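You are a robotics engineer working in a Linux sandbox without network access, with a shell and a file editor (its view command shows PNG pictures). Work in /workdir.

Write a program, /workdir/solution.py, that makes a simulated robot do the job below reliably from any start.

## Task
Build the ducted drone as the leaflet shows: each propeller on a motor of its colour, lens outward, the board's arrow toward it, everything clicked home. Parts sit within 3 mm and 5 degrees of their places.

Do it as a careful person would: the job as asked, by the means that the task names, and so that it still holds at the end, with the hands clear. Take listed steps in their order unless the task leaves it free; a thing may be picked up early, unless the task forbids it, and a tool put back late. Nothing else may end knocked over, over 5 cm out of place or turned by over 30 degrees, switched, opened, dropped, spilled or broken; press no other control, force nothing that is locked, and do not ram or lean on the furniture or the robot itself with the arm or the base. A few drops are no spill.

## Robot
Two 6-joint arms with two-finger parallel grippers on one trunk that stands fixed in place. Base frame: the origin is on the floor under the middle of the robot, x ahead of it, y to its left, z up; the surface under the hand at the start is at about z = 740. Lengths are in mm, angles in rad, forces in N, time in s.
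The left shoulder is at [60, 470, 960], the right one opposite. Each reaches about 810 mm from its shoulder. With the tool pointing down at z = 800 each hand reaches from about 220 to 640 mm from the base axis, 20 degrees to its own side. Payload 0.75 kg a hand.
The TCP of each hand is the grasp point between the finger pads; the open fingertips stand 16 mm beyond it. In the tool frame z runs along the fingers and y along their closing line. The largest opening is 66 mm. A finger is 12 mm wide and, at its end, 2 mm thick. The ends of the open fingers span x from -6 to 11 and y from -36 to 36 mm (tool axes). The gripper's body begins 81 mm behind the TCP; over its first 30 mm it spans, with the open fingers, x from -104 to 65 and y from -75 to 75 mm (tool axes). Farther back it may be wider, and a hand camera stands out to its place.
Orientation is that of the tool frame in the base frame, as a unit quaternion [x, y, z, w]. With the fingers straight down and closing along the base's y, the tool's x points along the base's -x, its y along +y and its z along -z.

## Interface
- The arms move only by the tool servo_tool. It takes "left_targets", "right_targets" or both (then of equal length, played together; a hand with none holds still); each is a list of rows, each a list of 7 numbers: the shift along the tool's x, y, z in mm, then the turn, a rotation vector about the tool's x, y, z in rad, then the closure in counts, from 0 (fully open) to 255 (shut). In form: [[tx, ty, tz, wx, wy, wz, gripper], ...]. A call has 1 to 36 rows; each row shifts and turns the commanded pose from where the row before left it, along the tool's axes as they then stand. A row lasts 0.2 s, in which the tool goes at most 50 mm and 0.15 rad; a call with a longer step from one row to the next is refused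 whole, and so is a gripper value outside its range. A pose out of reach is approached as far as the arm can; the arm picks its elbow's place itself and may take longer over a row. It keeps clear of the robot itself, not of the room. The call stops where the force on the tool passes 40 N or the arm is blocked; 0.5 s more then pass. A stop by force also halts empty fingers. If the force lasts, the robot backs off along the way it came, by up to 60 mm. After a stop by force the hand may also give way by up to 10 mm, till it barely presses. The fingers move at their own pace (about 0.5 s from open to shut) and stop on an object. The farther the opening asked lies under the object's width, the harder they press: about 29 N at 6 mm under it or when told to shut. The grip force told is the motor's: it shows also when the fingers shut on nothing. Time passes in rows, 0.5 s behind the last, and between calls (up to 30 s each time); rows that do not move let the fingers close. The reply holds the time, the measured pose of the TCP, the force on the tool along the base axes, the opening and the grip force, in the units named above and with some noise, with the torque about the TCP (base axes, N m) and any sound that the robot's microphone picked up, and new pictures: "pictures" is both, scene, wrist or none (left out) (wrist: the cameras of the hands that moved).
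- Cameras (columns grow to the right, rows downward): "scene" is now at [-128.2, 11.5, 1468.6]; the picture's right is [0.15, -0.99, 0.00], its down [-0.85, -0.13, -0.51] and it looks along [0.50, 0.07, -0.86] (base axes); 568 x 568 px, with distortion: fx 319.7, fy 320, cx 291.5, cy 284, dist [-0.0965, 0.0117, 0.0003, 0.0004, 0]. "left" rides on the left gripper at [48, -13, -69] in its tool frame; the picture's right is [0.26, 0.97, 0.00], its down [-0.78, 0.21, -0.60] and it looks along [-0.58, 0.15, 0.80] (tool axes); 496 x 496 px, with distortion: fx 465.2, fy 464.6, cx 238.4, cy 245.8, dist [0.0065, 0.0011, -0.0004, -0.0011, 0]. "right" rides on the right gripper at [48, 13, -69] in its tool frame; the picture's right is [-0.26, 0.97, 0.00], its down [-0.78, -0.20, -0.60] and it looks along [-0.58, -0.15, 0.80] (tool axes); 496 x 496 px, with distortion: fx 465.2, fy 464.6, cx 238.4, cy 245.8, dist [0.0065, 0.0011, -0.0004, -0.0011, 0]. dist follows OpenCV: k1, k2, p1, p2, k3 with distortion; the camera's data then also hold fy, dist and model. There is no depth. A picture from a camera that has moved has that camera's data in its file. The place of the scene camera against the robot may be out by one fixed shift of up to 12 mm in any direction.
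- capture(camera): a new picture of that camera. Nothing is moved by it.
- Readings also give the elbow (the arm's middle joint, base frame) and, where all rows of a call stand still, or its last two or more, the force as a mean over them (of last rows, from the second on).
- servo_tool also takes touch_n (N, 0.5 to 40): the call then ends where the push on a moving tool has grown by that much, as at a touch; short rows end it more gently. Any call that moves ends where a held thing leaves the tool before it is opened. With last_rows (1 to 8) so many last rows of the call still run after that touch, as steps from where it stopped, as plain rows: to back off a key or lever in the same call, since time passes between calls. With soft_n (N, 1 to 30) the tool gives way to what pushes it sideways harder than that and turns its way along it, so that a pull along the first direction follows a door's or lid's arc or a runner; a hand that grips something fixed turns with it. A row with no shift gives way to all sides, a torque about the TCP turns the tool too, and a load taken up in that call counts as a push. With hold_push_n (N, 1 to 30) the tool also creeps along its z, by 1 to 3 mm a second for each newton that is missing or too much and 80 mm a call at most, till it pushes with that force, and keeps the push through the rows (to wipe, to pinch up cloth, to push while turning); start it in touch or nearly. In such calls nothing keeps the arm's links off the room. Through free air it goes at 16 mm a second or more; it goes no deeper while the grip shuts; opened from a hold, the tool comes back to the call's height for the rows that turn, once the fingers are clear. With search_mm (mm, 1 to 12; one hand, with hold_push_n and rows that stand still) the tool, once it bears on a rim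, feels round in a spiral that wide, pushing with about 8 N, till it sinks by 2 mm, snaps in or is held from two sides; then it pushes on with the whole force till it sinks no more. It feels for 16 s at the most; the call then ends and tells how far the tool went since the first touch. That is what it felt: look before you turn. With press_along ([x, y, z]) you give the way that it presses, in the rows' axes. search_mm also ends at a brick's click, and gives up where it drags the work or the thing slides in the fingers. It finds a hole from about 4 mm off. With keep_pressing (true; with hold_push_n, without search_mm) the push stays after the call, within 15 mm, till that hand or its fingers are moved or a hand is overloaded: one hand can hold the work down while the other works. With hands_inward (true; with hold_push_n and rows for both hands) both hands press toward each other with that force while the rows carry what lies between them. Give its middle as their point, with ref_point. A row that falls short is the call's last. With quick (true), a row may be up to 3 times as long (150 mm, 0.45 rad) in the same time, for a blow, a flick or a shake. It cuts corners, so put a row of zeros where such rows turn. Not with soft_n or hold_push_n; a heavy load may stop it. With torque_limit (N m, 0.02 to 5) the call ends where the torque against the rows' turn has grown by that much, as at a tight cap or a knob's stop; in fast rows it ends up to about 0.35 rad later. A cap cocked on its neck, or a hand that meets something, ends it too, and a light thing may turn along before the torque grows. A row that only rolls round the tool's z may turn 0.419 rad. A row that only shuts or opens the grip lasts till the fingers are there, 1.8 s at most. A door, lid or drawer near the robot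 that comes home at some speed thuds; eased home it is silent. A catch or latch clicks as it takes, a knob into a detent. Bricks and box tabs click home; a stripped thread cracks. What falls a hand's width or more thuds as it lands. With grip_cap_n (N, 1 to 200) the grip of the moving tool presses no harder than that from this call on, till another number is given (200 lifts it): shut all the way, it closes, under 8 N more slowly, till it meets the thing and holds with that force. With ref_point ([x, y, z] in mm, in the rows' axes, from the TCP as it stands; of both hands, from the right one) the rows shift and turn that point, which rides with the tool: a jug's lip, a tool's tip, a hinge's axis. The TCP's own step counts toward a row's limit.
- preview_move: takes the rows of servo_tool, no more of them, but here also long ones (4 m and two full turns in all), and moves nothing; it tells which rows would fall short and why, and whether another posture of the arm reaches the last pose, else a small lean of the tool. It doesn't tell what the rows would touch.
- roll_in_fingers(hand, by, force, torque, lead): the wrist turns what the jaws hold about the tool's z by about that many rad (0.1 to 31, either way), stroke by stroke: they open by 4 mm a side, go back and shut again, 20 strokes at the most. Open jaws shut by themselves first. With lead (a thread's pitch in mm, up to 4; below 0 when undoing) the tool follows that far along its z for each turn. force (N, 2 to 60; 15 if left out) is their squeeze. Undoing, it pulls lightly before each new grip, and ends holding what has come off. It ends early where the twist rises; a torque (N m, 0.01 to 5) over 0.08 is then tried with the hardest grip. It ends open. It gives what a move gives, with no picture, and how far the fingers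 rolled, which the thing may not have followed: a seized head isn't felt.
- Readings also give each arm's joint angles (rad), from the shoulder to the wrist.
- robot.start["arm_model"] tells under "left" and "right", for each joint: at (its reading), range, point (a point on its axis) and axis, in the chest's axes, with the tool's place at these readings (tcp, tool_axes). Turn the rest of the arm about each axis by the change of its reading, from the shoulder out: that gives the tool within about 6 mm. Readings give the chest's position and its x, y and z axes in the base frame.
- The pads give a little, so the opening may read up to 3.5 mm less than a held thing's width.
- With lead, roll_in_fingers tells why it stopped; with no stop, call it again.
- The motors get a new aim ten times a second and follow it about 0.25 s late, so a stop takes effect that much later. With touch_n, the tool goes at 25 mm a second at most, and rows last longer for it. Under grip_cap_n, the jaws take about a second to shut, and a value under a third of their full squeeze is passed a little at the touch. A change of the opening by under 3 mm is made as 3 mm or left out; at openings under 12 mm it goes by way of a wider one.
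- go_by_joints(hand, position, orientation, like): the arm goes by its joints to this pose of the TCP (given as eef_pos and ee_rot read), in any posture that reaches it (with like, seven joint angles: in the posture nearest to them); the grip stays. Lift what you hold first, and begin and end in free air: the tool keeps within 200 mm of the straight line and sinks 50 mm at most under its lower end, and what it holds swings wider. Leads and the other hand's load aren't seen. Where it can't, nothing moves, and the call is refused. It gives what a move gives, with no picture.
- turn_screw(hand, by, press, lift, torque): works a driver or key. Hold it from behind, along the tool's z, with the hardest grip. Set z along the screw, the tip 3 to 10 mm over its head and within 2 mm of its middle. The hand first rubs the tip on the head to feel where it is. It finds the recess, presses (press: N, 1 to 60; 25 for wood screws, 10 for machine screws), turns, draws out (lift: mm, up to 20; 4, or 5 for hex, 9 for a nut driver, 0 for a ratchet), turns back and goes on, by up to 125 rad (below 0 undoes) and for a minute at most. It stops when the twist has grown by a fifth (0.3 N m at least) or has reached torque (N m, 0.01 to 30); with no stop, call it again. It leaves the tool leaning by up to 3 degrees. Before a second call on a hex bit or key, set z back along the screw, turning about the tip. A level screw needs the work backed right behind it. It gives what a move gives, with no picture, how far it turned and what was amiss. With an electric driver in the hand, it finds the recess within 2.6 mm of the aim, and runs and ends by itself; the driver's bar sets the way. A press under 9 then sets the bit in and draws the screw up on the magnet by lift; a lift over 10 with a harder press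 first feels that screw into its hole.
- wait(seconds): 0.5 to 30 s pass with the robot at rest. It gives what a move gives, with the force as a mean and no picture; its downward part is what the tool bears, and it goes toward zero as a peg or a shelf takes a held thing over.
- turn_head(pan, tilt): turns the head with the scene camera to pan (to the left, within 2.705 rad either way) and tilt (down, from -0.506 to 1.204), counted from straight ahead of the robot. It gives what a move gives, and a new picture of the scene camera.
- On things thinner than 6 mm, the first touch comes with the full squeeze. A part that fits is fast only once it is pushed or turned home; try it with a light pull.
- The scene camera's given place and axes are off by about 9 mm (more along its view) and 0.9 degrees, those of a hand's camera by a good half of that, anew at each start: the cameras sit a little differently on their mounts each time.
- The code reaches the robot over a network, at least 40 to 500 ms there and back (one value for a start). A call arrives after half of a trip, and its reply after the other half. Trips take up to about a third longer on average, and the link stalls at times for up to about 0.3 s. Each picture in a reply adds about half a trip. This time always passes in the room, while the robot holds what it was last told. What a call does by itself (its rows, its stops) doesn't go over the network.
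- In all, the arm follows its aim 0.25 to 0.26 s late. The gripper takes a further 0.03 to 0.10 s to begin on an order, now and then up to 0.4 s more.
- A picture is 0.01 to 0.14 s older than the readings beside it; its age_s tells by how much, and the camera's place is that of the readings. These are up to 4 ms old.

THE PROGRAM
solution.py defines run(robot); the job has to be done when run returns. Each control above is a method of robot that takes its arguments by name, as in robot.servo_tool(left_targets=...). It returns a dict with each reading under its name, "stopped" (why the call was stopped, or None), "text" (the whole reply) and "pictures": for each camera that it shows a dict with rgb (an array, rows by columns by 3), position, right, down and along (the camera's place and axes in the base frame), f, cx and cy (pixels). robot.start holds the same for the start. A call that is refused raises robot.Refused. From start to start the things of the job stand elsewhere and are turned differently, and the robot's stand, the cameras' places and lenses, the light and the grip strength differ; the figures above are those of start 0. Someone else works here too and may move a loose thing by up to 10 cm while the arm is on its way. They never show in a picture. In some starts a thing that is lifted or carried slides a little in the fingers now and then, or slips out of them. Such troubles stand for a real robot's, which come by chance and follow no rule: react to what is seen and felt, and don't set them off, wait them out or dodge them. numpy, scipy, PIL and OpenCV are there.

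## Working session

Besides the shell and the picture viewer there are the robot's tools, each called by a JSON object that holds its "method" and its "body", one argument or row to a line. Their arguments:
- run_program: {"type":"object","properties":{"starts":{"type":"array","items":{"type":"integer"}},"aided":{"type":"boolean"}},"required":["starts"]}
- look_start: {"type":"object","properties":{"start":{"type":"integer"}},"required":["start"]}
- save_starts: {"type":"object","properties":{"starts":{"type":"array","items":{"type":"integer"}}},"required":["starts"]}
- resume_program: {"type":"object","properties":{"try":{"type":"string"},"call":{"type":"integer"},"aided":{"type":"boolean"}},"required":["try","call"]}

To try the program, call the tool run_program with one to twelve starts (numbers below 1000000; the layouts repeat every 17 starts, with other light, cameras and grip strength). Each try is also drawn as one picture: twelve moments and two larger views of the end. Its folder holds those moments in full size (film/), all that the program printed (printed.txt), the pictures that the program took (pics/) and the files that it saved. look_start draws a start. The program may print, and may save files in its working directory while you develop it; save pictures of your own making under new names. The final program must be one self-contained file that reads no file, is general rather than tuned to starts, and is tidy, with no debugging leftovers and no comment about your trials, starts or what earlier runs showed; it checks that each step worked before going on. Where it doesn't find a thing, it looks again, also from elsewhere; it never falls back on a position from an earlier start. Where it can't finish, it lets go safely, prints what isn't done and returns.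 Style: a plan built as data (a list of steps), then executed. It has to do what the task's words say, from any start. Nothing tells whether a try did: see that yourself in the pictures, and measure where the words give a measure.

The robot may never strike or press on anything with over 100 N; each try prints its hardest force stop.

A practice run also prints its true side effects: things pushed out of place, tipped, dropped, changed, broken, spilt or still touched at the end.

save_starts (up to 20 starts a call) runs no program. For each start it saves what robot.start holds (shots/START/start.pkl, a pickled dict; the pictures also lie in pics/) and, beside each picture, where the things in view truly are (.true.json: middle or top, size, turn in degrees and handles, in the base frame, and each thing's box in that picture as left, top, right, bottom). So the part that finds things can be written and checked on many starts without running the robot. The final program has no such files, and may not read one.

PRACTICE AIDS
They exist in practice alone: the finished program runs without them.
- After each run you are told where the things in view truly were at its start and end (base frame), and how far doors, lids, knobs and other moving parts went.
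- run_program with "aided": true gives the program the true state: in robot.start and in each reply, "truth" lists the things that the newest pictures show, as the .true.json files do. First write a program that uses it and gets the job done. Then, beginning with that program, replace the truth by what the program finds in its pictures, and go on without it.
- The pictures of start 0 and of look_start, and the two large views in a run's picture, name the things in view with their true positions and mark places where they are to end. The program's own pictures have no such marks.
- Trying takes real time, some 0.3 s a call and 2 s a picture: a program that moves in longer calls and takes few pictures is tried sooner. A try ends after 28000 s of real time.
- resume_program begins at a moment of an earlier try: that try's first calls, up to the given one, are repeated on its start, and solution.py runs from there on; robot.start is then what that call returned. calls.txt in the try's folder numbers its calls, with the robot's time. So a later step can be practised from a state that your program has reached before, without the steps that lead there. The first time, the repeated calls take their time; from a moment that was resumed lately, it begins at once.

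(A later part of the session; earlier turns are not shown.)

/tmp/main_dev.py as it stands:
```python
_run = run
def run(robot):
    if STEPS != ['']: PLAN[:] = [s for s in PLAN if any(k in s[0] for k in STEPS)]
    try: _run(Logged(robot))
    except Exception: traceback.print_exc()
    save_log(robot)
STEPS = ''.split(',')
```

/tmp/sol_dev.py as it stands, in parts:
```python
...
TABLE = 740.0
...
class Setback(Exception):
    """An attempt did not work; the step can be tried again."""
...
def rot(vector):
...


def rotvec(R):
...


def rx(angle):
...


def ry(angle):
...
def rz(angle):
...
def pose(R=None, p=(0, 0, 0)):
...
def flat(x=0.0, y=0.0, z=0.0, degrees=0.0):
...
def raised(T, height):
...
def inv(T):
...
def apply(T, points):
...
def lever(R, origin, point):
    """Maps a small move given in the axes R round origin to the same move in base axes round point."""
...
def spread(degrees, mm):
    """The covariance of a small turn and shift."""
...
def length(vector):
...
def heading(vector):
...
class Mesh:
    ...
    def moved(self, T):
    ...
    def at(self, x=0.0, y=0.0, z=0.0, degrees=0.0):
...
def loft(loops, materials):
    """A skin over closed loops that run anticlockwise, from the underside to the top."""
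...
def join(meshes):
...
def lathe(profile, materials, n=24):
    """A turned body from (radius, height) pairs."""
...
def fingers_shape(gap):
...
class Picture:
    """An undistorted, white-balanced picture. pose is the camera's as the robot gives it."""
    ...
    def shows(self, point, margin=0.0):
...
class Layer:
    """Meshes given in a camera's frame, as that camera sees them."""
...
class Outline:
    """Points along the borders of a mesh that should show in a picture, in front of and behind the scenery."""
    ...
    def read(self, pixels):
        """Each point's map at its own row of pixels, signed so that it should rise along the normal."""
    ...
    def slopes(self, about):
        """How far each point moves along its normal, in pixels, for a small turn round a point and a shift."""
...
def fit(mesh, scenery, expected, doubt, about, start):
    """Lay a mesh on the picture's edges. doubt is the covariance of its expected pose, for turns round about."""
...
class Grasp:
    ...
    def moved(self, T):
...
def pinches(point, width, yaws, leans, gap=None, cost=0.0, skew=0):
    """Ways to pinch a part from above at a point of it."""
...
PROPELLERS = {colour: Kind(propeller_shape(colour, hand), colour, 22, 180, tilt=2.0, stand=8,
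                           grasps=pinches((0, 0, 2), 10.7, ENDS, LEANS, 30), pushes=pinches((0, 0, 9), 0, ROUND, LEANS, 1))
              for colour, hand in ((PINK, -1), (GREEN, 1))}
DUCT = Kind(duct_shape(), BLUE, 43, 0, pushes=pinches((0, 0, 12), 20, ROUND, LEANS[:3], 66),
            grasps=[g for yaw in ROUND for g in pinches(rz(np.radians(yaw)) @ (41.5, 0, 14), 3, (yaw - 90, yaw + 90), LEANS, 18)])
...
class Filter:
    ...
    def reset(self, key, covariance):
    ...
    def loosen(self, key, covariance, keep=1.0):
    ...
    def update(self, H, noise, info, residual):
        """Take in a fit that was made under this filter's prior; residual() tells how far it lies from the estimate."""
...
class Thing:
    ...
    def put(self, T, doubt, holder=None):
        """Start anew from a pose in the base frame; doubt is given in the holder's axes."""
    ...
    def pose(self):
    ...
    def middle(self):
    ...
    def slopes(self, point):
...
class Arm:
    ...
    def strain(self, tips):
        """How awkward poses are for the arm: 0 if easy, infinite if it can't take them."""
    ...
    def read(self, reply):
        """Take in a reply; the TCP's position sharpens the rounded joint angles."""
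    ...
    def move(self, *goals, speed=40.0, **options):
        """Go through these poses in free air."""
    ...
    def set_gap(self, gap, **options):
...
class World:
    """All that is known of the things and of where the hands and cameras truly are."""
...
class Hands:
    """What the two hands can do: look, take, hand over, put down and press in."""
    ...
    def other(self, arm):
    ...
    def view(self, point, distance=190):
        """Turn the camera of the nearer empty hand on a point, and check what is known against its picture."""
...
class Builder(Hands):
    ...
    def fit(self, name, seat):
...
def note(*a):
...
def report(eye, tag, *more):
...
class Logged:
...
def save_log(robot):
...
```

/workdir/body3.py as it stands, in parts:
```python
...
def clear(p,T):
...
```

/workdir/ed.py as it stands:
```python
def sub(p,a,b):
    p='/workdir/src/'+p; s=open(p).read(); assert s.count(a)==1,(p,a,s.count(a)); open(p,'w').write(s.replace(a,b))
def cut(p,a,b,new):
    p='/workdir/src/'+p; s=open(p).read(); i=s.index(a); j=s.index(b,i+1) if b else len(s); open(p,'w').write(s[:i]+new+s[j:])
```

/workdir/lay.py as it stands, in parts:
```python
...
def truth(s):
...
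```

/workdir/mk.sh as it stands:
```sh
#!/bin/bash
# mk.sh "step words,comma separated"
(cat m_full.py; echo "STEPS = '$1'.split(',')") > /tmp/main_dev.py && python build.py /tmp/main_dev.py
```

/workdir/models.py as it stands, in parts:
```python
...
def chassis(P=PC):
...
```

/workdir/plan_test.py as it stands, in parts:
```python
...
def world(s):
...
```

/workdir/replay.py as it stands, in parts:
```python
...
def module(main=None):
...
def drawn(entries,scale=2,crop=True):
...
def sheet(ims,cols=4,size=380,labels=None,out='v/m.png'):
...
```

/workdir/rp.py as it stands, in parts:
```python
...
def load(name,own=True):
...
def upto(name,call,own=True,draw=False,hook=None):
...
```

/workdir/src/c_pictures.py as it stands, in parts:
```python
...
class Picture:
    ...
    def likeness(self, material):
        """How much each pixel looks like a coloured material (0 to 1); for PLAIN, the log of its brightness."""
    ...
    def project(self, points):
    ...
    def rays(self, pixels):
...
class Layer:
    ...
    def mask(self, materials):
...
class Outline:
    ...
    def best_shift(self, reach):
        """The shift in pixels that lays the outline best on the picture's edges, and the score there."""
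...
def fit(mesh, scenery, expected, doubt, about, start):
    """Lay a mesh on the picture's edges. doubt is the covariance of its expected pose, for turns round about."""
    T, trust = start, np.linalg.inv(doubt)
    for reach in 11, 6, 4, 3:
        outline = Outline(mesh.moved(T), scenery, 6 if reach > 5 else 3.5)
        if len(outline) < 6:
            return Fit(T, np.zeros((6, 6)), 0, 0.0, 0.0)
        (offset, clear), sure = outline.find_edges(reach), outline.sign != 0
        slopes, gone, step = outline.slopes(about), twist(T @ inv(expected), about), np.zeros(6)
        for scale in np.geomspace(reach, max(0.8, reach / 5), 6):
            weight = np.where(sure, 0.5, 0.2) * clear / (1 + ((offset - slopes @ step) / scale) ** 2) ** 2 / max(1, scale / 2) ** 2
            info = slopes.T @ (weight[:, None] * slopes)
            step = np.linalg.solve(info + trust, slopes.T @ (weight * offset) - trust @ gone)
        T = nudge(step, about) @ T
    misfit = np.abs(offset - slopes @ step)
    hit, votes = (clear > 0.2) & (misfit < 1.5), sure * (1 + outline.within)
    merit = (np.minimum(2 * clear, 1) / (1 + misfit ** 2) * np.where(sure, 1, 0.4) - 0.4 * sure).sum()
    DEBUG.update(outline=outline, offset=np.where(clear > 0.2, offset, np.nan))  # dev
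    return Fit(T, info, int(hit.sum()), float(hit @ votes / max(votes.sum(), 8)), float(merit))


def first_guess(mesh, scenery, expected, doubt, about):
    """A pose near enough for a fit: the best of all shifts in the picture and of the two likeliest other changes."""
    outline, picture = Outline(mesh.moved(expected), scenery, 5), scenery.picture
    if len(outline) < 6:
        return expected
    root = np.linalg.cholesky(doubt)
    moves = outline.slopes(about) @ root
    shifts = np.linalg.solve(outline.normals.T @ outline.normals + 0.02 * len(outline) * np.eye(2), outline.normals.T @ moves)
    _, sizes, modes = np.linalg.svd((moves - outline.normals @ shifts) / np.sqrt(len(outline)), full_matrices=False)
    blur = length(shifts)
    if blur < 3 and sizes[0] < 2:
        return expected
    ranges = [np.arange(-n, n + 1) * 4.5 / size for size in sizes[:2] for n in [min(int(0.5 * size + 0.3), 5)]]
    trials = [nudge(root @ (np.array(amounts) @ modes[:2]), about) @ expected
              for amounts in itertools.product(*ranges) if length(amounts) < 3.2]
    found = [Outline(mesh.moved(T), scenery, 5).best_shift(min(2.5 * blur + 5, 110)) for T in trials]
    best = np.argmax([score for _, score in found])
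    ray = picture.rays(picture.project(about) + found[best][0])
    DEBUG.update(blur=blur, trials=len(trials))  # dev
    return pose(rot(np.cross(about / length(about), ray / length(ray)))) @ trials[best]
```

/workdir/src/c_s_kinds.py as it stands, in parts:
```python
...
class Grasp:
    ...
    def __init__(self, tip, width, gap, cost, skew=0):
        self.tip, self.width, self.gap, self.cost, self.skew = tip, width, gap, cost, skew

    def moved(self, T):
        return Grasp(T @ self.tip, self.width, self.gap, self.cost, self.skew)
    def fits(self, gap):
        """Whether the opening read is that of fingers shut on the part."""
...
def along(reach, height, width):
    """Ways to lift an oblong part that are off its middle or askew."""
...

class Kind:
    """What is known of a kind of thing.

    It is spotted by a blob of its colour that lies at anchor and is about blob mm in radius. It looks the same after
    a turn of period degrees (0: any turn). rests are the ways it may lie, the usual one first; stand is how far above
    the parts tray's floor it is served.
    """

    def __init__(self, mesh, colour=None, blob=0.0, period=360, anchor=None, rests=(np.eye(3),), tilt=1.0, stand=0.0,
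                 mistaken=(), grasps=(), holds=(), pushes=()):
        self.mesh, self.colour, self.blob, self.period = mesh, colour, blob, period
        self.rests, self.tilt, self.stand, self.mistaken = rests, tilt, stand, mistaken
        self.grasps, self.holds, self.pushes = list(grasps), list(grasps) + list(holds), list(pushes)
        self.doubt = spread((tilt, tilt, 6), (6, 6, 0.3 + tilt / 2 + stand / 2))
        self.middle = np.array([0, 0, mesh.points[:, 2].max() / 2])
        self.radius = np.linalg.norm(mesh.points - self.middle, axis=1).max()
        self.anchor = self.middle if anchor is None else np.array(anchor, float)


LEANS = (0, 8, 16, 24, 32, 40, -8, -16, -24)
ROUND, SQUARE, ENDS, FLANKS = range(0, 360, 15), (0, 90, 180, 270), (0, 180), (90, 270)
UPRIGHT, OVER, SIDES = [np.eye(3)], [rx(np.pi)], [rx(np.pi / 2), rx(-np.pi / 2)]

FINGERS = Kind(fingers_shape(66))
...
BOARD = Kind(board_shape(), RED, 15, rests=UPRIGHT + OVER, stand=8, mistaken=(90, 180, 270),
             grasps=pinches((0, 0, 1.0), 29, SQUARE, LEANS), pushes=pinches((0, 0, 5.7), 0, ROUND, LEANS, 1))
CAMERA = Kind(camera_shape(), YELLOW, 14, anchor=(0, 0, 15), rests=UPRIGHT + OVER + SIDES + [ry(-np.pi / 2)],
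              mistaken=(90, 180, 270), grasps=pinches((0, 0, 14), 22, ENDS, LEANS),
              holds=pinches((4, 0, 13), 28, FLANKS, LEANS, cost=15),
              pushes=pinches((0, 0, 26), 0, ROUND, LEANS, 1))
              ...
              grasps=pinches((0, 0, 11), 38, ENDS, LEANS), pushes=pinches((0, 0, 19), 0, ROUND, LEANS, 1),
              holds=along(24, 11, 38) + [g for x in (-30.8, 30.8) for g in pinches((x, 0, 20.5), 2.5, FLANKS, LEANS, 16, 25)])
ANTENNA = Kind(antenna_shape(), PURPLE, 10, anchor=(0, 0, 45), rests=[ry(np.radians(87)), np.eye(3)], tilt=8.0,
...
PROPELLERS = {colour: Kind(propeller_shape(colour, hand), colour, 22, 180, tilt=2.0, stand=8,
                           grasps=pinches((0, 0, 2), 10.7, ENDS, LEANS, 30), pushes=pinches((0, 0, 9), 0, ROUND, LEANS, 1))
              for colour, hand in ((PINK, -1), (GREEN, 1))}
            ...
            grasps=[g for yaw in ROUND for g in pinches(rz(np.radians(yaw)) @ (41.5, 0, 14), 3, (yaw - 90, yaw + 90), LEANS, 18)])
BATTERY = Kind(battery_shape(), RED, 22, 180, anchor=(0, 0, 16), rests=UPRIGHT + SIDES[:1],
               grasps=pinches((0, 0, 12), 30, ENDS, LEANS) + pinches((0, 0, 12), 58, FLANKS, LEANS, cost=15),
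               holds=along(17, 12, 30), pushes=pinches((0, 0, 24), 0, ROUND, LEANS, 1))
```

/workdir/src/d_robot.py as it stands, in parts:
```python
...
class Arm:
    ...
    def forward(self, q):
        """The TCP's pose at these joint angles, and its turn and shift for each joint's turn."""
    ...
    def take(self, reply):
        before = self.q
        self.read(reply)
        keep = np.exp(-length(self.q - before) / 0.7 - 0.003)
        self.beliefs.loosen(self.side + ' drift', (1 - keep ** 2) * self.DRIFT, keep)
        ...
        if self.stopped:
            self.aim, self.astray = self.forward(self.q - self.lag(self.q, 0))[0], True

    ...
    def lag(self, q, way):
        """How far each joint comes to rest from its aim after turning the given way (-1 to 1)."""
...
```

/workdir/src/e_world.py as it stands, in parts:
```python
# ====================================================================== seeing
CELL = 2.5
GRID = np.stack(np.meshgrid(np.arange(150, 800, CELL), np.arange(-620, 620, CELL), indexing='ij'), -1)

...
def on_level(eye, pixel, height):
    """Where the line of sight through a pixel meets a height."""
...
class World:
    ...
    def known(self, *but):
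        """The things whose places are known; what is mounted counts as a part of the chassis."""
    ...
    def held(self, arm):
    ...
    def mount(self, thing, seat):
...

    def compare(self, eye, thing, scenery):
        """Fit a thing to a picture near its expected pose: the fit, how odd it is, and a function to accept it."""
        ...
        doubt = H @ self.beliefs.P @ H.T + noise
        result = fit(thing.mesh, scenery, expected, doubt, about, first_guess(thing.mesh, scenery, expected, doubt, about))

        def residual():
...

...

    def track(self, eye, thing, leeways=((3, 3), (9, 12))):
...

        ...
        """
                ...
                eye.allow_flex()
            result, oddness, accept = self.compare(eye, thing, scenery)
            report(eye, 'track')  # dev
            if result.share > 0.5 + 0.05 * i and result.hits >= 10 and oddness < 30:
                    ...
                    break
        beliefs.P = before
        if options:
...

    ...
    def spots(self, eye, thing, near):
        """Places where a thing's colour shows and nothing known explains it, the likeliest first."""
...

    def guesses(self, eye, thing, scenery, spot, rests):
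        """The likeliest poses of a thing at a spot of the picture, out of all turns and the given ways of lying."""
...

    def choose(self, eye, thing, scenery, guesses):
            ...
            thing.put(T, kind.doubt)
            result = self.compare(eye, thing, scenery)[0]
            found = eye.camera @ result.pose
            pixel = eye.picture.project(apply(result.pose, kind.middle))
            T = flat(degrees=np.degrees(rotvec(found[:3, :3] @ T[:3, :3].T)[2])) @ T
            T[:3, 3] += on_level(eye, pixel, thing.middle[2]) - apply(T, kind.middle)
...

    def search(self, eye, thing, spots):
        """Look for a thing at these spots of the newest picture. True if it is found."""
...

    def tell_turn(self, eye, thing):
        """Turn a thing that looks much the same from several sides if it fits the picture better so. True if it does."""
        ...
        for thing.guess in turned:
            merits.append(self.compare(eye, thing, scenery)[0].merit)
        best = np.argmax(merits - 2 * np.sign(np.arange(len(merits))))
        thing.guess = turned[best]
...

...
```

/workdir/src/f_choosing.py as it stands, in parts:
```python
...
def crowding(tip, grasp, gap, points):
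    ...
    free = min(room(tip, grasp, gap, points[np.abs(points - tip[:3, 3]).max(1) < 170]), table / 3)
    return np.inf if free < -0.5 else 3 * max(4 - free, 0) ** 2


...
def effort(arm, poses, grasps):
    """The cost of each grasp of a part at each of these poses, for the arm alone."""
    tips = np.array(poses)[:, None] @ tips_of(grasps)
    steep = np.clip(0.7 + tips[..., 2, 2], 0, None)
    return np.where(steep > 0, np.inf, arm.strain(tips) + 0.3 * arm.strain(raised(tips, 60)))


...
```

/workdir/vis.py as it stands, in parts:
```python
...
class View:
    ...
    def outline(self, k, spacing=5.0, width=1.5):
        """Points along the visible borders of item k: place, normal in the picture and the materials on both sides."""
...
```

View /workdir/v/m.png

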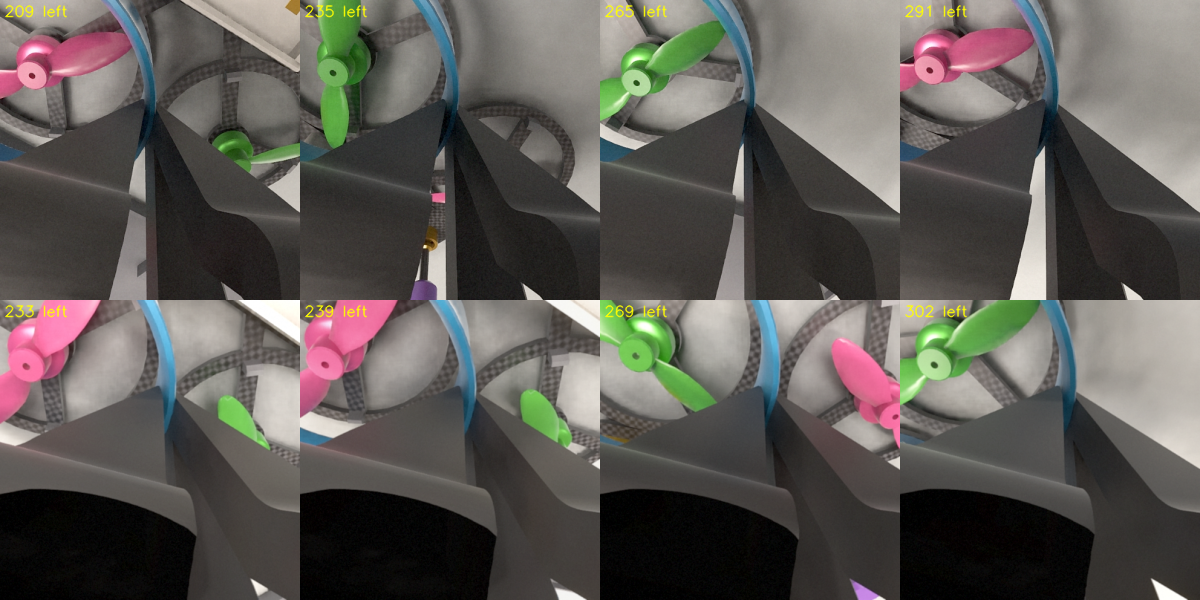

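```bash
cd /workdir; cat > obs.py <<'E'
import replay,pickle,numpy as np
S=replay.module(); np.set_printoptions(precision=2,suppress=True)
print([int(S.Picture(pickle.load(open(f'shots/{s}/start.pkl','rb'))['pictures']['left']).focal[0]) for s in range(17)])
for s in 6,13:
    class R: start=pickle.load(open(f'shots/{s}/start.pkl','rb'))
    w=S.World(R); arm=w.left; view=S.inv(arm.mount); print(s,arm.picture.focal,arm.picture.size)
    scenery=S.Layer(arm.picture,[S.fingers_shape(2).moved(view)])
    for depth in 14,8,18:
      for yaw in 90,-90:
        out=[]
        for lean in -24,-16,0,16,24,32:
            g=S.pinches((41.5,0,depth),3,(yaw,),(lean,))[0]; T=view@S.inv(g.tip)
            o=S.Outline(S.DUCT.mesh.moved(T),scenery,3.5); about=S.apply(view,(0,0,0)); J=o.slopes(about)
            Rv=np.kron(np.eye(2),view[:3,:3]); prior=Rv@S.spread((2,5,3),(3,0.5,3))@Rv.T
            P=np.linalg.inv(0.1*J.T@J+np.linalg.inv(prior))
            L=np.kron(np.eye(2),T[:3,:3].T)@S.lever(np.eye(3),about,T[:3,3]); sd=np.sqrt(np.diag(L@P@L.T))
            out.append('%d: n%d t%.1f c%.1f z%.1f'%(lean,len(o),57.3*np.hypot(*sd[:2]),np.hypot(*sd[3:5]),sd[5]))
        print(depth,'centre y %.0f'%S.inv(g.tip)[1,3],' | '.join(out))
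E
python obs.py
```

```text
[465, 465, 465, 465, 465, 465, 465, 465, 465, 465, 465, 465, 465, 465, 465, 465, 465]
6 [465.2 464.6] [496 496]
14 centre y 41 -24: n218 t0.4 c0.2 z0.4 | -16: n223 t0.4 c0.2 z0.4 | 0: n209 t0.5 c0.2 z0.3 | 16: n196 t0.4 c0.4 z0.3 | 24: n213 t0.3 c0.3 z0.2 | 32: n226 t0.3 c0.3 z0.2
14 centre y -41 -24: n119 t1.3 c0.4 z1.7 | -16: n119 t1.3 c0.4 z1.6 | 0: n130 t0.9 c0.7 z1.0 | 16: n160 t0.6 c0.8 z0.8 | 24: n184 t0.4 c0.7 z0.6 | 32: n217 t0.3 c0.6 z0.3
8 centre y 41 -24: n199 t0.4 c0.2 z0.4 | -16: n215 t0.4 c0.2 z0.4 | 0: n218 t0.4 c0.2 z0.3 | 16: n204 t0.4 c0.3 z0.2 | 24: n198 t0.4 c0.3 z0.2 | 32: n195 t0.3 c0.3 z0.2
8 centre y -41 -24: n123 t1.3 c0.4 z1.5 | -16: n125 t1.3 c0.4 z1.5 | 0: n132 t0.9 c0.7 z1.0 | 16: n169 t0.6 c0.8 z0.7 | 24: n191 t0.4 c0.7 z0.5 | 32: n192 t0.3 c0.6 z0.3
18 centre y 41 -24: n219 t0.4 c0.2 z0.4 | -16: n222 t0.4 c0.2 z0.4 | 0: n197 t0.5 c0.3 z0.3 | 16: n196 t0.4 c0.4 z0.3 | 24: n199 t0.4 c0.4 z0.3 | 32: n215 t0.3 c0.4 z0.2
18 centre y -41 -24: n117 t1.2 c0.4 z1.7 | -16: n115 t1.3 c0.4 z1.7 | 0: n128 t0.8 c0.7 z1.0 | 16: n157 t0.5 c0.7 z0.8 | 24: n194 t0.3 c0.6 z0.5 | 32: n212 t0.3 c0.6 z0.4
13 [465.2 464.6] [496 496]
14 centre y 41 -24: n199 t0.4 c0.2 z0.4 | -16: n209 t0.4 c0.2 z0.4 | 0: n198 t0.5 c0.3 z0.3 | 16: n194 t0.4 c0.4 z0.3 | 24: n203 t0.3 c0.4 z0.2 | 32: n225 t0.3 c0.3 z0.2
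14 centre y -41 -24: n117 t1.3 c0.4 z1.7 | -16: n117 t1.3 c0.4 z1.6 | 0: n126 t0.9 c0.7 z1.0 | 16: n156 t0.6 c0.8 z0.8 | 24: n179 t0.4 c0.7 z0.6 | 32: n212 t0.3 c0.6 z0.4
8 centre y 41 -24: n195 t0.4 c0.2 z0.5 | -16: n211 t0.4 c0.2 z0.4 | 0: n219 t0.5 c0.2 z0.3 | 16: n201 t0.4 c0.3 z0.2 | 24: n200 t0.3 c0.3 z0.2 | 32: n195 t0.3 c0.3 z0.2
8 centre y -41 -24: n122 t1.3 c0.4 z1.5 | -16: n120 t1.4 c0.4 z1.5 | 0: n127 t1.0 c0.7 z1.2 | 16: n165 t0.6 c0.8 z0.7 | 24: n189 t0.4 c0.7 z0.5 | 32: n188 t0.3 c0.6 z0.3
18 centre y 41 -24: n221 t0.4 c0.2 z0.4 | -16: n223 t0.4 c0.2 z0.4 | 0: n194 t0.6 c0.4 z0.4 | 16: n192 t0.4 c0.4 z0.3 | 24: n196 t0.4 c0.4 z0.3 | 32: n210 t0.3 c0.4 z0.2
18 centre y -41 -24: n116 t1.2 c0.4 z1.7 | -16: n112 t1.3 c0.4 z1.8 | 0: n125 t0.9 c0.7 z1.1 | 16: n156 t0.5 c0.8 z0.8 | 24: n189 t0.3 c0.7 z0.5 | 32: n206 t0.3 c0.6 z0.4
```

```bash
cd /workdir; python - <<'E'
import rp,replay,numpy as np
S,b=rp.upto('014_start6',205,draw=True)
es=[e for e in S.DRAW if 'duct' in e[1] and e[0] in (188,189,192,196,205)]
print([(e[0],round(e[5],2)) for e in es])
seen={}
for e in es: seen.setdefault(e[0],e)
replay.sheet(replay.drawn(list(seen.values())+[[e for e in es if e[0]==196][-1]]),3,500)
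E
```

```text
196 Setback on the way to fit duct 1: SVD did not converge
[(189, 1.0), (192, 0.87), (196, 0.61), (196, 0.68), (196, 0.83), (205, 0.77)]
numpy/linalg/_linalg.py:2431: RuntimeWarning: invalid value encountered in det
  r = _umath_linalg.det(a, signature=signature)
```

View /workdir/v/m.png

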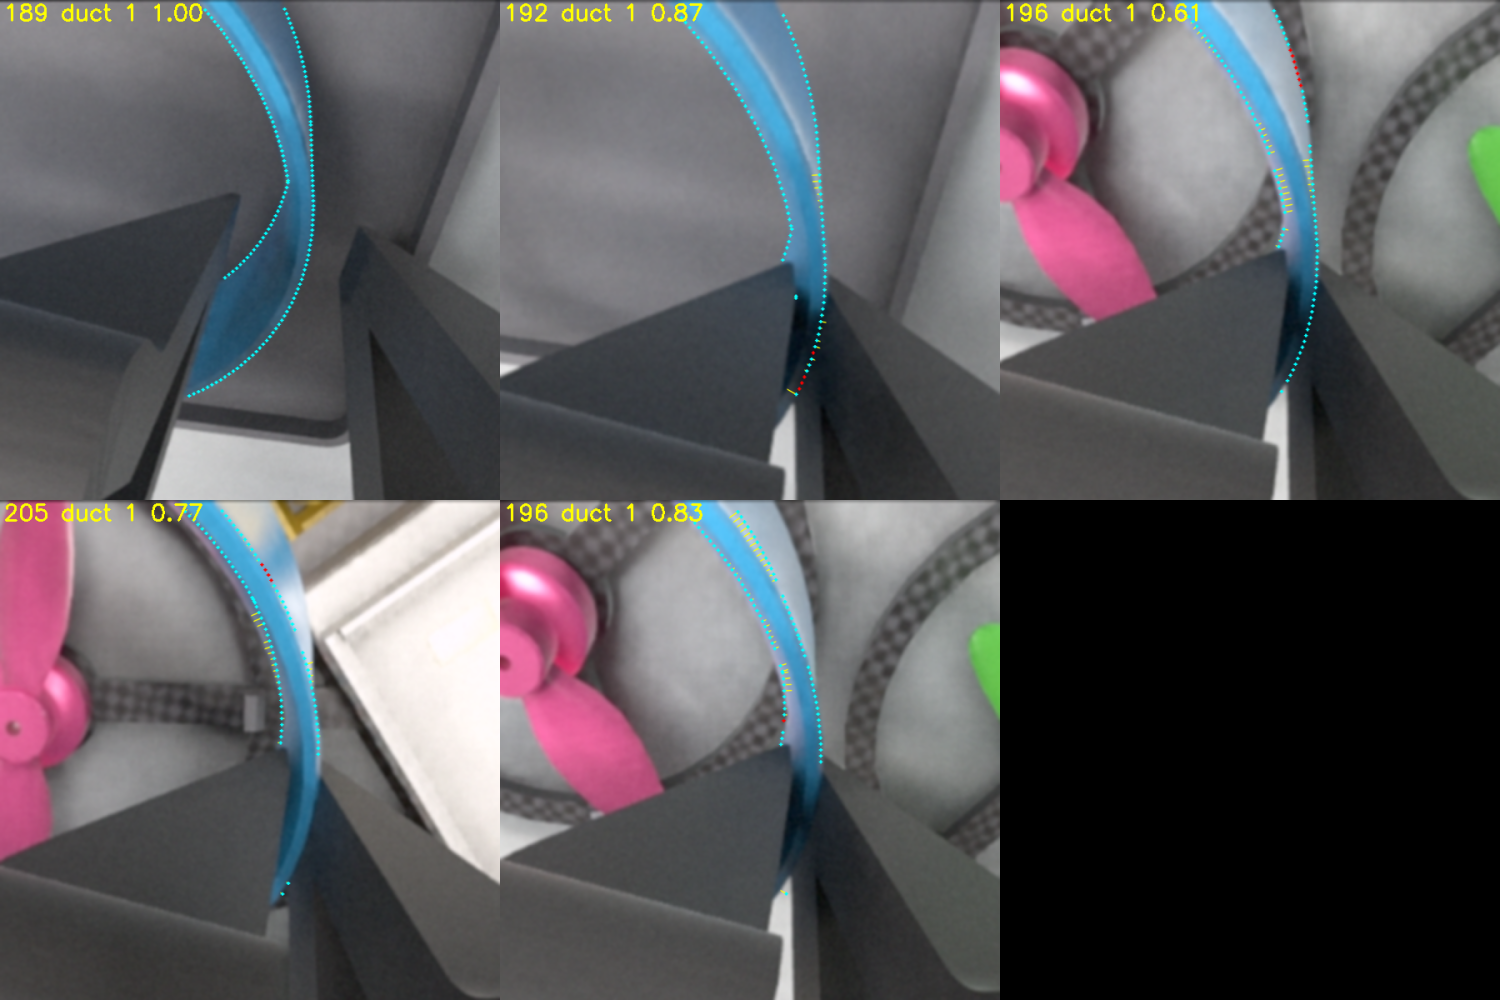

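```bash
cd /workdir; cat > blade2.py <<'E'
import replay,pickle,numpy as np
from scipy.optimize import minimize
S=replay.module(); data=[]
for n in '014_start1','014_start2':
    for k,(c,sc,T,about) in pickle.load(open(f'/tmp/blade_{n}.pkl','rb')).items():
        p=S.Picture.__new__(S.Picture); p.__dict__=sc['picture']; L=S.Layer.__new__(S.Layer); L.__dict__=dict(sc,picture=p); data.append((c,L,T,about))
data=data[::3]
def shape(colour,hand,mid,half,width,pitch,z,thick,hub,top):
    loops=[]; R=S.rx(hand*np.radians(pitch))
    a0=np.arccos((4.5-mid)/half) if 4.5-mid>-half else np.pi
    for r,s in [(4.5,0)]+[(mid+half*np.cos(a),np.sin(a)) for a in np.linspace(a0,0,12)]:
        loops.append(np.array([(r,width*s,0),(r,0,thick*s),(r,-width*s,0),(r,0,-thick*s)])@R.T+(0,0,z))
    b=S.loft(loops,colour)
    return S.join([S.lathe([(0,0),(hub,0),(hub,top),(1.05,top),(0,top)],[colour,colour,colour,S.PLAIN]),b,b.at(degrees=180)])
def score(meshes):
    rs=[S.fit(meshes[c],L,T,S.spread(3,2),about,T) for c,L,T,about in data]
    return np.mean([r.merit for r in rs]),np.mean([r.share for r in rs]),min(r.share for r in rs)
print(len(data),'old',score({c:k.mesh for c,k in S.PROPELLERS.items()}))
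p=np.array([20,17.3,6.7,19,4.6,0.6,5.35,9.0]); step=np.array([0.6,0.5,0.2,2,0.3,0.3,0.1,0.2])
f=lambda p:score({S.PINK:shape(S.PINK,-1,*p),S.GREEN:shape(S.GREEN,1,*p)})
best=f(p); print(best)
for it in range(4):
    for i in range(8):
        d=np.eye(8)[i]*step[i]
        if i==0: d[1]=-step[0]
        for sg in 1,-1:
            r=f(p+sg*d)
            if r[0]>best[0]: best,p=r,p+sg*d; break
    print(np.round(p,2),np.round(best,2)); step*=0.7
E
python blade2.py
```

```text
25 old (np.float64(34.3604317445811), np.float64(0.7445345287795823), 0.5087719298245614)
(np.float64(24.780432608501297), np.float64(0.6821322554308279), 0.5)
[20.6  16.2   6.7  21.    4.3   0.9   5.45  9.  ] [29.99  0.72  0.54]
[20.18 16.27  6.56 19.6   4.3   0.9   5.45  9.  ] [31.06  0.73  0.57]
[20.18 16.27  6.56 19.6   4.3   1.05  5.4   8.9 ] [31.34  0.73  0.59]
[20.18 16.27  6.56 19.6   4.3   1.05  5.4   8.9 ] [31.34  0.73  0.59]
```

```bash
cd /workdir; cat > blade3.py <<'E'
exec(open('blade2.py').read().split('def shape')[0])
def shape(colour,hand,w0,w1,w2,w3,w4,w5,tip,p0,p1,z0,z1,thick,hub,top):
    loops=[]
    for r,h in (4.5,0),(4.5,w0),(11,w1),(18,w2),(25,w3),(tip-5.5,w4),(tip-2,w5),(tip,0):
        s=(r-4.5)/33; t=thick if h else 0
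        loops.append(np.array([(r,h,0),(r,0,t),(r,-h,0),(r,0,-t)])@S.rx(hand*np.radians(p0+(p1-p0)*s)).T+(0,0,z0+(z1-z0)*s))
    b=S.loft(loops,colour)
    return S.join([S.lathe([(0,0),(hub,0),(hub,top),(1.05,top),(0,top)],[colour,colour,colour,S.PLAIN]),b,b.at(degrees=180)])
def score(meshes):
    rs=[S.fit(meshes[c],L,T,S.spread(3,2),about,T) for c,L,T,about in data]
    return np.mean([r.merit for r in rs]),np.mean([r.share for r in rs]),min(r.share for r in rs)
p=np.array([2.7,5.5,6.7,6,4.4,3,37.5,19,19,4.6,4.6,0.6,5.35,9.0]); step=np.array([.4,.3,.25,.25,.3,.4,.7,5,5,.4,.5,.3,.1,.2])
f=lambda p:score({S.PINK:shape(S.PINK,-1,*p),S.GREEN:shape(S.GREEN,1,*p)})
best=f(p); print(best)
for it in range(6):
    for i in range(len(p)):
        for sg in 1,-1:
            q=p+sg*np.eye(len(p))[i]*step[i]; r=f(q)
            if r[0]>best[0]: best,p=r,q; break
    print(np.round(p,2),np.round(best,2)); step*=0.8
E
python blade3.py
```

```text
(np.float64(34.3604317445811), np.float64(0.7445345287795823), 0.5087719298245614)
[ 2.7   5.5   6.7   6.    4.7   3.   37.5  24.   19.    4.6   4.1   0.6   5.25  9.  ] [35.32  0.74  0.49]
[ 2.7   5.5   6.7   6.    4.46  3.   38.06 20.   23.    4.6   3.7   0.6   5.25  9.  ] [36.61  0.75  0.48]
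[ 2.7   5.5   6.7   6.16  4.65  3.   38.06 20.   23.    4.86  3.38  0.6   5.31  9.13] [37.69  0.76  0.53]
[ 2.7   5.5   6.7   6.16  4.65  3.   38.06 20.   23.    4.86  3.38  0.6   5.31  9.03] [37.77  0.76  0.5 ]
[ 2.7   5.5   6.7   6.16  4.65  3.   38.06 20.   23.    4.86  3.38  0.6   5.31  9.03] [37.77  0.76  0.5 ]
[ 2.7   5.5   6.7   6.16  4.65  3.   38.06 20.   23.    4.86  3.38  0.6   5.31  9.09] [37.78  0.77  0.54]
```

```bash
cd /workdir; cat > e1.py <<'E'
from ed import *
sub('c_pictures.py','''    hit, votes = (clear > 0.2) & (misfit < 1.5), sure * (1 + outline.within)
''','''    hit = (clear > 0.2) & (misfit < np.maximum(1.5, 0.33 * scenery.picture.focal[0] / outline.points[:, 2]))
    votes = sure * (1 + outline.within)
''')
sub('c_pictures.py','''def first_guess(mesh, scenery, expected, doubt, about):
    """A pose near enough for a fit: the best of all shifts in the picture and of the two likeliest other changes."""''',
'''def first_guesses(mesh, scenery, expected, doubt, about):
    """Poses to begin a fit from: the best of all shifts in the picture and of the two likeliest other changes."""''')
sub('c_pictures.py','''    if len(outline) < 6:
        return expected
''','''    if len(outline) < 6:
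        return [expected]
''')
sub('c_pictures.py','''sizes[0] < 2:
        return expected
''','''sizes[0] < 2:
        return [expected]
''')
cut('c_pictures.py','''    found = [Outline(mesh.moved(T), scenery, 5).best_shift''',None,'''    found = []
    for T in trials:
        shift, score = Outline(mesh.moved(T), scenery, 5).best_shift(min(2.5 * blur + 5, 110))
        ray = picture.rays(picture.project(about) + shift)
        found.append((score, pose(rot(np.cross(about / length(about), ray / length(ray)))) @ T))
    DEBUG.update(blur=blur, trials=len(trials))  # dev
    return [T for _, T in sorted(found, key=lambda trial: -trial[0])]


''')
sub('e_world.py','def compare(self, eye, thing, scenery):','def compare(self, eye, thing, scenery, tries=1):')
sub('e_world.py','''        result = fit(thing.mesh, scenery, expected, doubt, about, first_guess(thing.mesh, scenery, expected, doubt, about))
''','''        fits = []
        for start in first_guesses(thing.mesh, scenery, expected, doubt, about)[:tries]:
            fits.append(fit(thing.mesh, scenery, expected, doubt, about, start))
            if fits[-1].share > GOOD_SHARE:
                break
        result = max(fits, key=lambda one: one.merit)
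''')
sub('e_world.py','CELL = 2.5\n','CELL, GOOD_SHARE = 2.5, 0.72\n')
cut('e_world.py','''            result, oddness, accept = self.compare(eye, thing, scenery)
            report(eye, 'track')''','''        beliefs.P = before''','''            result, oddness, accept = self.compare(eye, thing, scenery, tries=4)
            report(eye, 'track')  # dev
            if result.share > (0.5 + 0.05 * i if i or thing.holder is None else 0.4) and result.hits >= 10 and oddness < 30:
                options.append((result.share - 0.07 * i * i, beliefs.P.copy(), accept))
                if result.share > GOOD_SHARE:
                    break
''')
sub('e_world.py','''            merits.append(self.compare(eye, thing, scenery)[0].merit)
''','''            result = self.compare(eye, thing, scenery)[0]
            painted = Layer(eye.picture, [thing.mesh.moved(result.pose)]).mask([thing.kind.colour]) > 0
            merits.append(result.merit + 40 * eye.picture.likeness(thing.kind.colour)[painted].sum() / max(painted.sum(), 20))
''')
sub('f_choosing.py','''    steep = np.clip(0.7 + tips[..., 2, 2], 0, None)
    return np.where(steep > 0, np.inf, arm.strain(tips) + 0.3 * arm.strain(raised(tips, 60)))
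''','''    edge_on = [grasp.width < 5 and grasp.aside * arm.mount[1, 3] > 200 for grasp in grasps]
    costs = arm.strain(tips) + 0.3 * arm.strain(raised(tips, 60)) + 30 * np.array(edge_on)
    return np.where(tips[..., 2, 2] > -0.7, np.inf, costs)
''')
sub('f_choosing.py','''    """The cost of each grasp of a part at each of these poses, for the arm alone."""''','''    """The cost of each grasp of a part at each of these poses, for the arm alone. A thin wall that curves toward the
    hand's camera is seen edge on, which tells little of where the part is."""''')
sub('c_s_kinds.py','''        self.tip, self.width, self.gap, self.cost, self.skew = tip, width, gap, cost, skew
''','''        self.tip, self.width, self.gap, self.cost, self.skew = tip, width, gap, cost, skew
        self.aside = inv(tip)[1, 3]
''')
E
python e1.py; ./mk.sh ""; cat s2.py; cat > t13.py <<'E'
import replay,pickle,numpy as np,lay,glob,os
S=replay.module(); bad=0
for d in sorted(glob.glob('shots/*'),key=lambda d:int(d.split('/')[1])):
    s=int(d.split('/')[1])
    class R: start=pickle.load(open(f'{d}/start.pkl','rb'))
    w=S.World(R); w.head.picture=S.Picture(R.start['pictures']['scene']); w.beliefs.reset('head',S.spread(0.8,10))
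    u=[u for u in lay.truth(s) if 'chassis' in u['name']][0]
    ok=w.search(w.head,w.chassis,w.spots(w.head,w.chassis,w.chassis.last)[:3])
    print(s,ok and round((S.heading(w.chassis.pose[:3,0])-u['yaw']+90+180)%360-180),[n[n.index('['):] for n in S.NOTES if 'turn' in n][-1:],end=' | '); S.NOTES.clear()
E
python t13.py
```

```text
from off import *
import sys
S.OPT['draw']=True
for s in map(int,sys.argv[1:]):
    w,F=setup(s); t0=time.time(); o=[]; H=w.head
    for a in w.arms: w.track(a,a.fingers,())
    for n,y in (('parts tray',-250),('duct tray',310),('chassis',30),('duct 1',310),('duct 2',310),('duct 3',310),('duct 4',310)):
        t=w.things[n]; ok=w.search(H,t,w.spots(H,t,np.array([450,y,740]))); o.append(err(s,t)+' %.2f'%S.DEBUG['result'].share if ok else n+' MISSING')
    w.measure_edge(); print(s,'%.1fs'%(time.time()-t0),' | '.join(o),np.array(w.edge))
    for f in [f for f in F if 'right' in f][-2:]:
        arm=show(w,f); o=[]; t0=time.time(); o.append(str(w.track(arm,w.trays[0],())))
        for t in w.things.values():
            if t.guess is None:
                ok=w.search(arm,t,w.spots(arm,t,w.trays[0].middle)[:3])
                if ok: o.append(err(s,t)+' %.2f'%S.DEBUG['result'].share)
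        print('    %.1fs'%(time.time()-t0),' | '.join(o))
0 0 ['[60. 24.]'] | 1 0 ['[50. 16.]'] | 2 -1 ['[64. 25.]'] | 3 -1 ['[51. 22.]'] | 4 0 ['[49. 17.]'] | 5 1 ['[53. 21.]'] | 6 1 ['[50. 20.]'] | 7 1 ['[35. 14.]'] | 8 1 ['[39. 16.]'] | 9 0 ['[63. 23.]'] | 10 0 ['[53. 17.]'] | 11 0 ['[48. 18.]'] | 12 0 ['[38. 17.]'] | 13 1 ['[41. 18.]'] | 14 0 ['[48. 18.]'] | 15 0 ['[48. 15.]'] | 16 0 ['[53. 19.]'] | 
```

```bash
cd /workdir; cat > e1.py <<'E'
from ed import *
sub('c_s_kinds.py','''class Kind:''','''def all_round(size, middle, rests):
    """Ways to lift a box-like part that lies on another face than its underside."""
    holds = []
    for rest in rests:
        long, wide, high = np.abs(rest @ size)
        for yaws, width in (ENDS, wide), (FLANKS, long):
            point = (0, 0, max(high / 2 - 12, 1 - high / 2))
            holds += [grasp.moved(pose(rest.T, middle)) for grasp in pinches(point, width, yaws, LEANS) if width < 50]
    return holds


class Kind:''')
sub('c_s_kinds.py','''UPRIGHT, OVER, SIDES = [np.eye(3)], [rx(np.pi)], [rx(np.pi / 2), rx(-np.pi / 2)]
''','''UPRIGHT, OVER, SIDES, BACK = [np.eye(3)], [rx(np.pi)], [rx(np.pi / 2), rx(-np.pi / 2)], [ry(-np.pi / 2)]
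TIPPED = [rz(np.radians(yaw)) @ rx(0.5) @ rz(-np.radians(yaw)) for yaw in range(0, 360, 60)]
''')
sub('c_s_kinds.py','''             grasps=pinches((0, 0, 1.0), 29, SQUARE, LEANS), pushes''','''             holds=all_round((29, 29, 7), (0, 0, 3.5), OVER),
             grasps=pinches((0, 0, 1.0), 29, SQUARE, LEANS), pushes''')
sub('c_s_kinds.py','SIDES + [ry(-np.pi / 2)],','SIDES + BACK,')
sub('c_s_kinds.py','''holds=pinches((4, 0, 13), 28, FLANKS, LEANS, cost=15),''','''holds=pinches((4, 0, 13), 28, FLANKS, LEANS, cost=15) + all_round((28, 22, 26), (4, 0, 13), OVER + SIDES + BACK),''')
sub('c_s_kinds.py','''              holds=along(24, 11, 38) + [g for''','''              holds=along(24, 11, 38) + all_round((76, 38, 26), (0, 0, 13), OVER + SIDES)
              + [g for''')
sub('c_s_kinds.py','''                           grasps=pinches((0, 0, 2), 10.7, ENDS, LEANS, 30), pushes''','''                           holds=[g for x in (-19, 19) for g in pinches((x, 0, 1), 12.6, ENDS, LEANS, 26, 20)]
                           + pinches((0, 0, 2), 10.7, ENDS, LEANS, 22, skew=20),
                           grasps=pinches((0, 0, 2), 10.7, ENDS, LEANS, 30), pushes''')
sub('c_s_kinds.py','rests=UPRIGHT + SIDES[:1],\n               grasps','rests=UPRIGHT + SIDES[:1],\n               grasps')
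sub('c_s_kinds.py','holds=along(17, 12, 30), pushes','holds=along(17, 12, 30) + all_round((58, 30, 24), (0, 0, 12), OVER + SIDES),\n               pushes')
sub('f_choosing.py','''    return np.inf if free < -0.5 else 3 * max(4 - free, 0) ** 2''','''    return np.inf if free < -4 else 3 * max(4 - free, 0) ** 2 + 300 * (free < -0.5)''')
cut('e_world.py','''    def guesses(self, eye''','''    def tell_turn''','''    def guesses(self, eye, thing, scenery, spot, rests, lift):
        """The likeliest poses of a thing at a spot of the picture, out of all turns and the given ways of lying."""
        kind, picture, view = thing.kind, eye.picture, inv(eye.camera)
        pixel, scale = picture.project(apply(view, spot)), picture.focal[0] / length(apply(view, spot))
        floor = TABLE if thing in self.trays else self.floor(spot)
        floor += max(lift, 0.7 * kind.stand * (floor > TABLE))
        step, trials = np.clip(np.degrees(10 / (scale * kind.radius)), 6, 15), []
        for rest in rests:
            period = kind.period if rest[2, 2] > 0.99 else 360
            for yaw in np.linspace(0, period, max(round(period / step), 1), endpoint=False):
                T = pose(rz(np.radians(yaw)) @ rest)
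                anchor = apply(T, kind.anchor)
                height = floor + anchor[2] - apply(T, kind.mesh.points)[:, 2].min()
                T[:3, 3] = on_level(eye, pixel, height) - anchor
                shift, score = Outline(thing.mesh.moved(view @ T), scenery, 3).best_shift(scale * (0.7 * kind.blob + 4))
                T[:3, 3] = on_level(eye, pixel + shift, height) - anchor
                trials.append((score, T))
        twins = [other.middle for other in self.known(thing) if other.kind.colour == kind.colour]
        return [T for score, T in sorted(trials, key=lambda trial: -trial[0])[:5]
                if score > 0.15 and all(length(apply(T, kind.middle) - twin) > 12 for twin in twins)]

    def choose(self, eye, thing, scenery, guesses, doubt):
        """Of several poses, the one that fits best after a little shifting and turning: its fit and the pose."""
        kind, options = thing.kind, []
        for T in guesses:
            thing.put(T, doubt)
            result = self.compare(eye, thing, scenery)[0]
            found = eye.camera @ result.pose
            pixel = eye.picture.project(apply(result.pose, kind.middle))
            T = flat(degrees=np.degrees(rotvec(found[:3, :3] @ T[:3, :3].T)[2])) @ T
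            T[:3, 3] += on_level(eye, pixel, thing.middle[2]) - apply(T, kind.middle)
            options.append((result, found if doubt is TUMBLED else T))
            report(eye, '  option')  # dev
        return max(options, key=lambda option: option[0].merit)

    def search(self, eye, thing, spots):
        """Look for a thing at these spots of the newest picture. True if it is found.

        A part that has been handled may have fallen, and then lie tipped on top of something.
        """
        thing.guess = thing.holder = None
        kind, scenery, options = thing.kind, self.scenery(eye, thing), []
        ways, doubt = [(kind.rests[:1], 0), (kind.rests[1:], 0)], kind.doubt
        if thing.tried and thing is not self.chassis and eye is not self.head:
            ways, doubt = ways + [(kind.rests, 20), ([tip @ rest for rest in kind.rests for tip in TIPPED], 6)], TUMBLED
        for (rests, lift), spot in itertools.product(ways, spots):
            guesses = self.guesses(eye, thing, scenery, spot, rests, lift)
            if guesses:
                result, T = self.choose(eye, thing, scenery, guesses, doubt)
                middle, (weak, strong) = apply(result.pose, kind.middle), np.linalg.eigvalsh(result.info[3:5, 3:5])
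                if (result.share > 0.65 and result.hits > 0.5 * kind.radius * eye.picture.focal[0] / length(middle)
                        and eye.picture.shows(middle, 15) and weak > 0.05 * strong):
                    options.append((result.merit, T))
                    if result.share > 0.85:
                        break
        if options:
            thing.put(max(options, key=lambda option: option[0])[1], doubt)
            self.tell_turn(eye, thing)
            result, _, accept = self.compare(eye, thing, scenery)
            report(eye, 'found')  # dev
            if result.share > 0.6:
                self.beliefs.loosen(thing.name, spread((0, 0, 20), (50, 50, 0)))
                accept()
                return True
        thing.guess = None
        return False

''')
sub('e_world.py','CELL, GOOD_SHARE = 2.5, 0.72\n','CELL, GOOD_SHARE, TUMBLED = 2.5, 0.72, spread((9, 9, 7), (6, 6, 7))\n')
E
python e1.py; cat > m_drop.py <<'E'
_run = run
_travel = Hands.travel
def travel(self, arm, goal, alone=True):
    _travel(self, arm, goal, alone)
    t = self.world.held(arm)
    if t and t.name in DROP and length((t.middle - self.world.chassis.middle)[:2]) < 110 and t.middle[2] < 830:
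        DROP.remove(t.name); rng = np.random.default_rng(int(arm.q[0] * 1e4) % 1000)
        arm.move(flat(*rng.normal(0, 14, 2), 0) @ arm.tip, speed=10); arm.set_gap(66); arm.set_gap(0); note('DROPPED', t.name); print('dropped', t.name)
        raise Setback('test drop')
Hands.travel = travel
def run(robot):
    try: _run(Logged(robot))
    except Exception: traceback.print_exc()
    save_log(robot)
DROP = ['flight board', 'nose camera', 'canopy', 'antenna', 'pink propeller 1', 'green propeller 2', 'duct 2', 'battery']
E
./mk.sh ""; python - <<'E'
import rp,replay,numpy as np,time,types
for name,call in ('012_start1',192),('012_start16',230):
    print(open(f'runs/{name}/printed.txt').read()[:600])
E
```

```text
183 Setback on the way to fit green propeller 1: the green propeller 1 is not where it was
214 Setback on the way to fit green propeller 1: the green propeller 1 is nowhere to be seen
249 Setback on the way to fit green propeller 1: the green propeller 1 is nowhere to be seen
284 Setback on the way to fit green propeller 1: the green propeller 1 is nowhere to be seen
318 Setback on the way to fit green propeller 1: the green propeller 1 is nowhere to be seen
Not done: fit green propeller 1; fit green propeller 2; fit pink propeller 2; fit duct 1; fit duct 2; fit duct 3; fit duct 4; fit the bat
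53 Setback on the way to fit the nose camera: the right arm was stopped: stopped in row 3 (right hand): the held thing left the tool; the commanded pose is now the measured one
175 Setback on the way to fit green propeller 1: the green propeller 1 is not where it was
207 Setback on the way to fit green propeller 1: the green propeller 1 is nowhere to be seen
242 Setback on the way to fit green propeller 1: the green propeller 1 is nowhere to be seen
277 Setback on the way to fit green propeller 1: the green propeller 1 is nowhere to be seen
312 Setback on the way to fit green propeller 1: the 
```

```bash
cd /workdir; python - <<'E'
from ed import *
sub('d_robot.py','self.forward(self.q - self.lag(self.q, 0))[0], True','self.forward(self.q)[0], True')
E
sed -i 's/    try: _run(Logged(robot))/    DROP[:] = ALL\n    try: _run(Logged(robot))/; s/^DROP = \[/DROP = []\nALL = [/' m_drop.py; python build.py m_drop.py; tail -8 solution.py
```

```text
Hands.travel = travel
def run(robot):
    DROP[:] = ALL
    try: _run(Logged(robot))
    except Exception: traceback.print_exc()
    save_log(robot)
DROP = []
ALL = ['flight board', 'nose camera', 'canopy', 'antenna', 'pink propeller 1', 'green propeller 2', 'duct 2', 'battery']
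```

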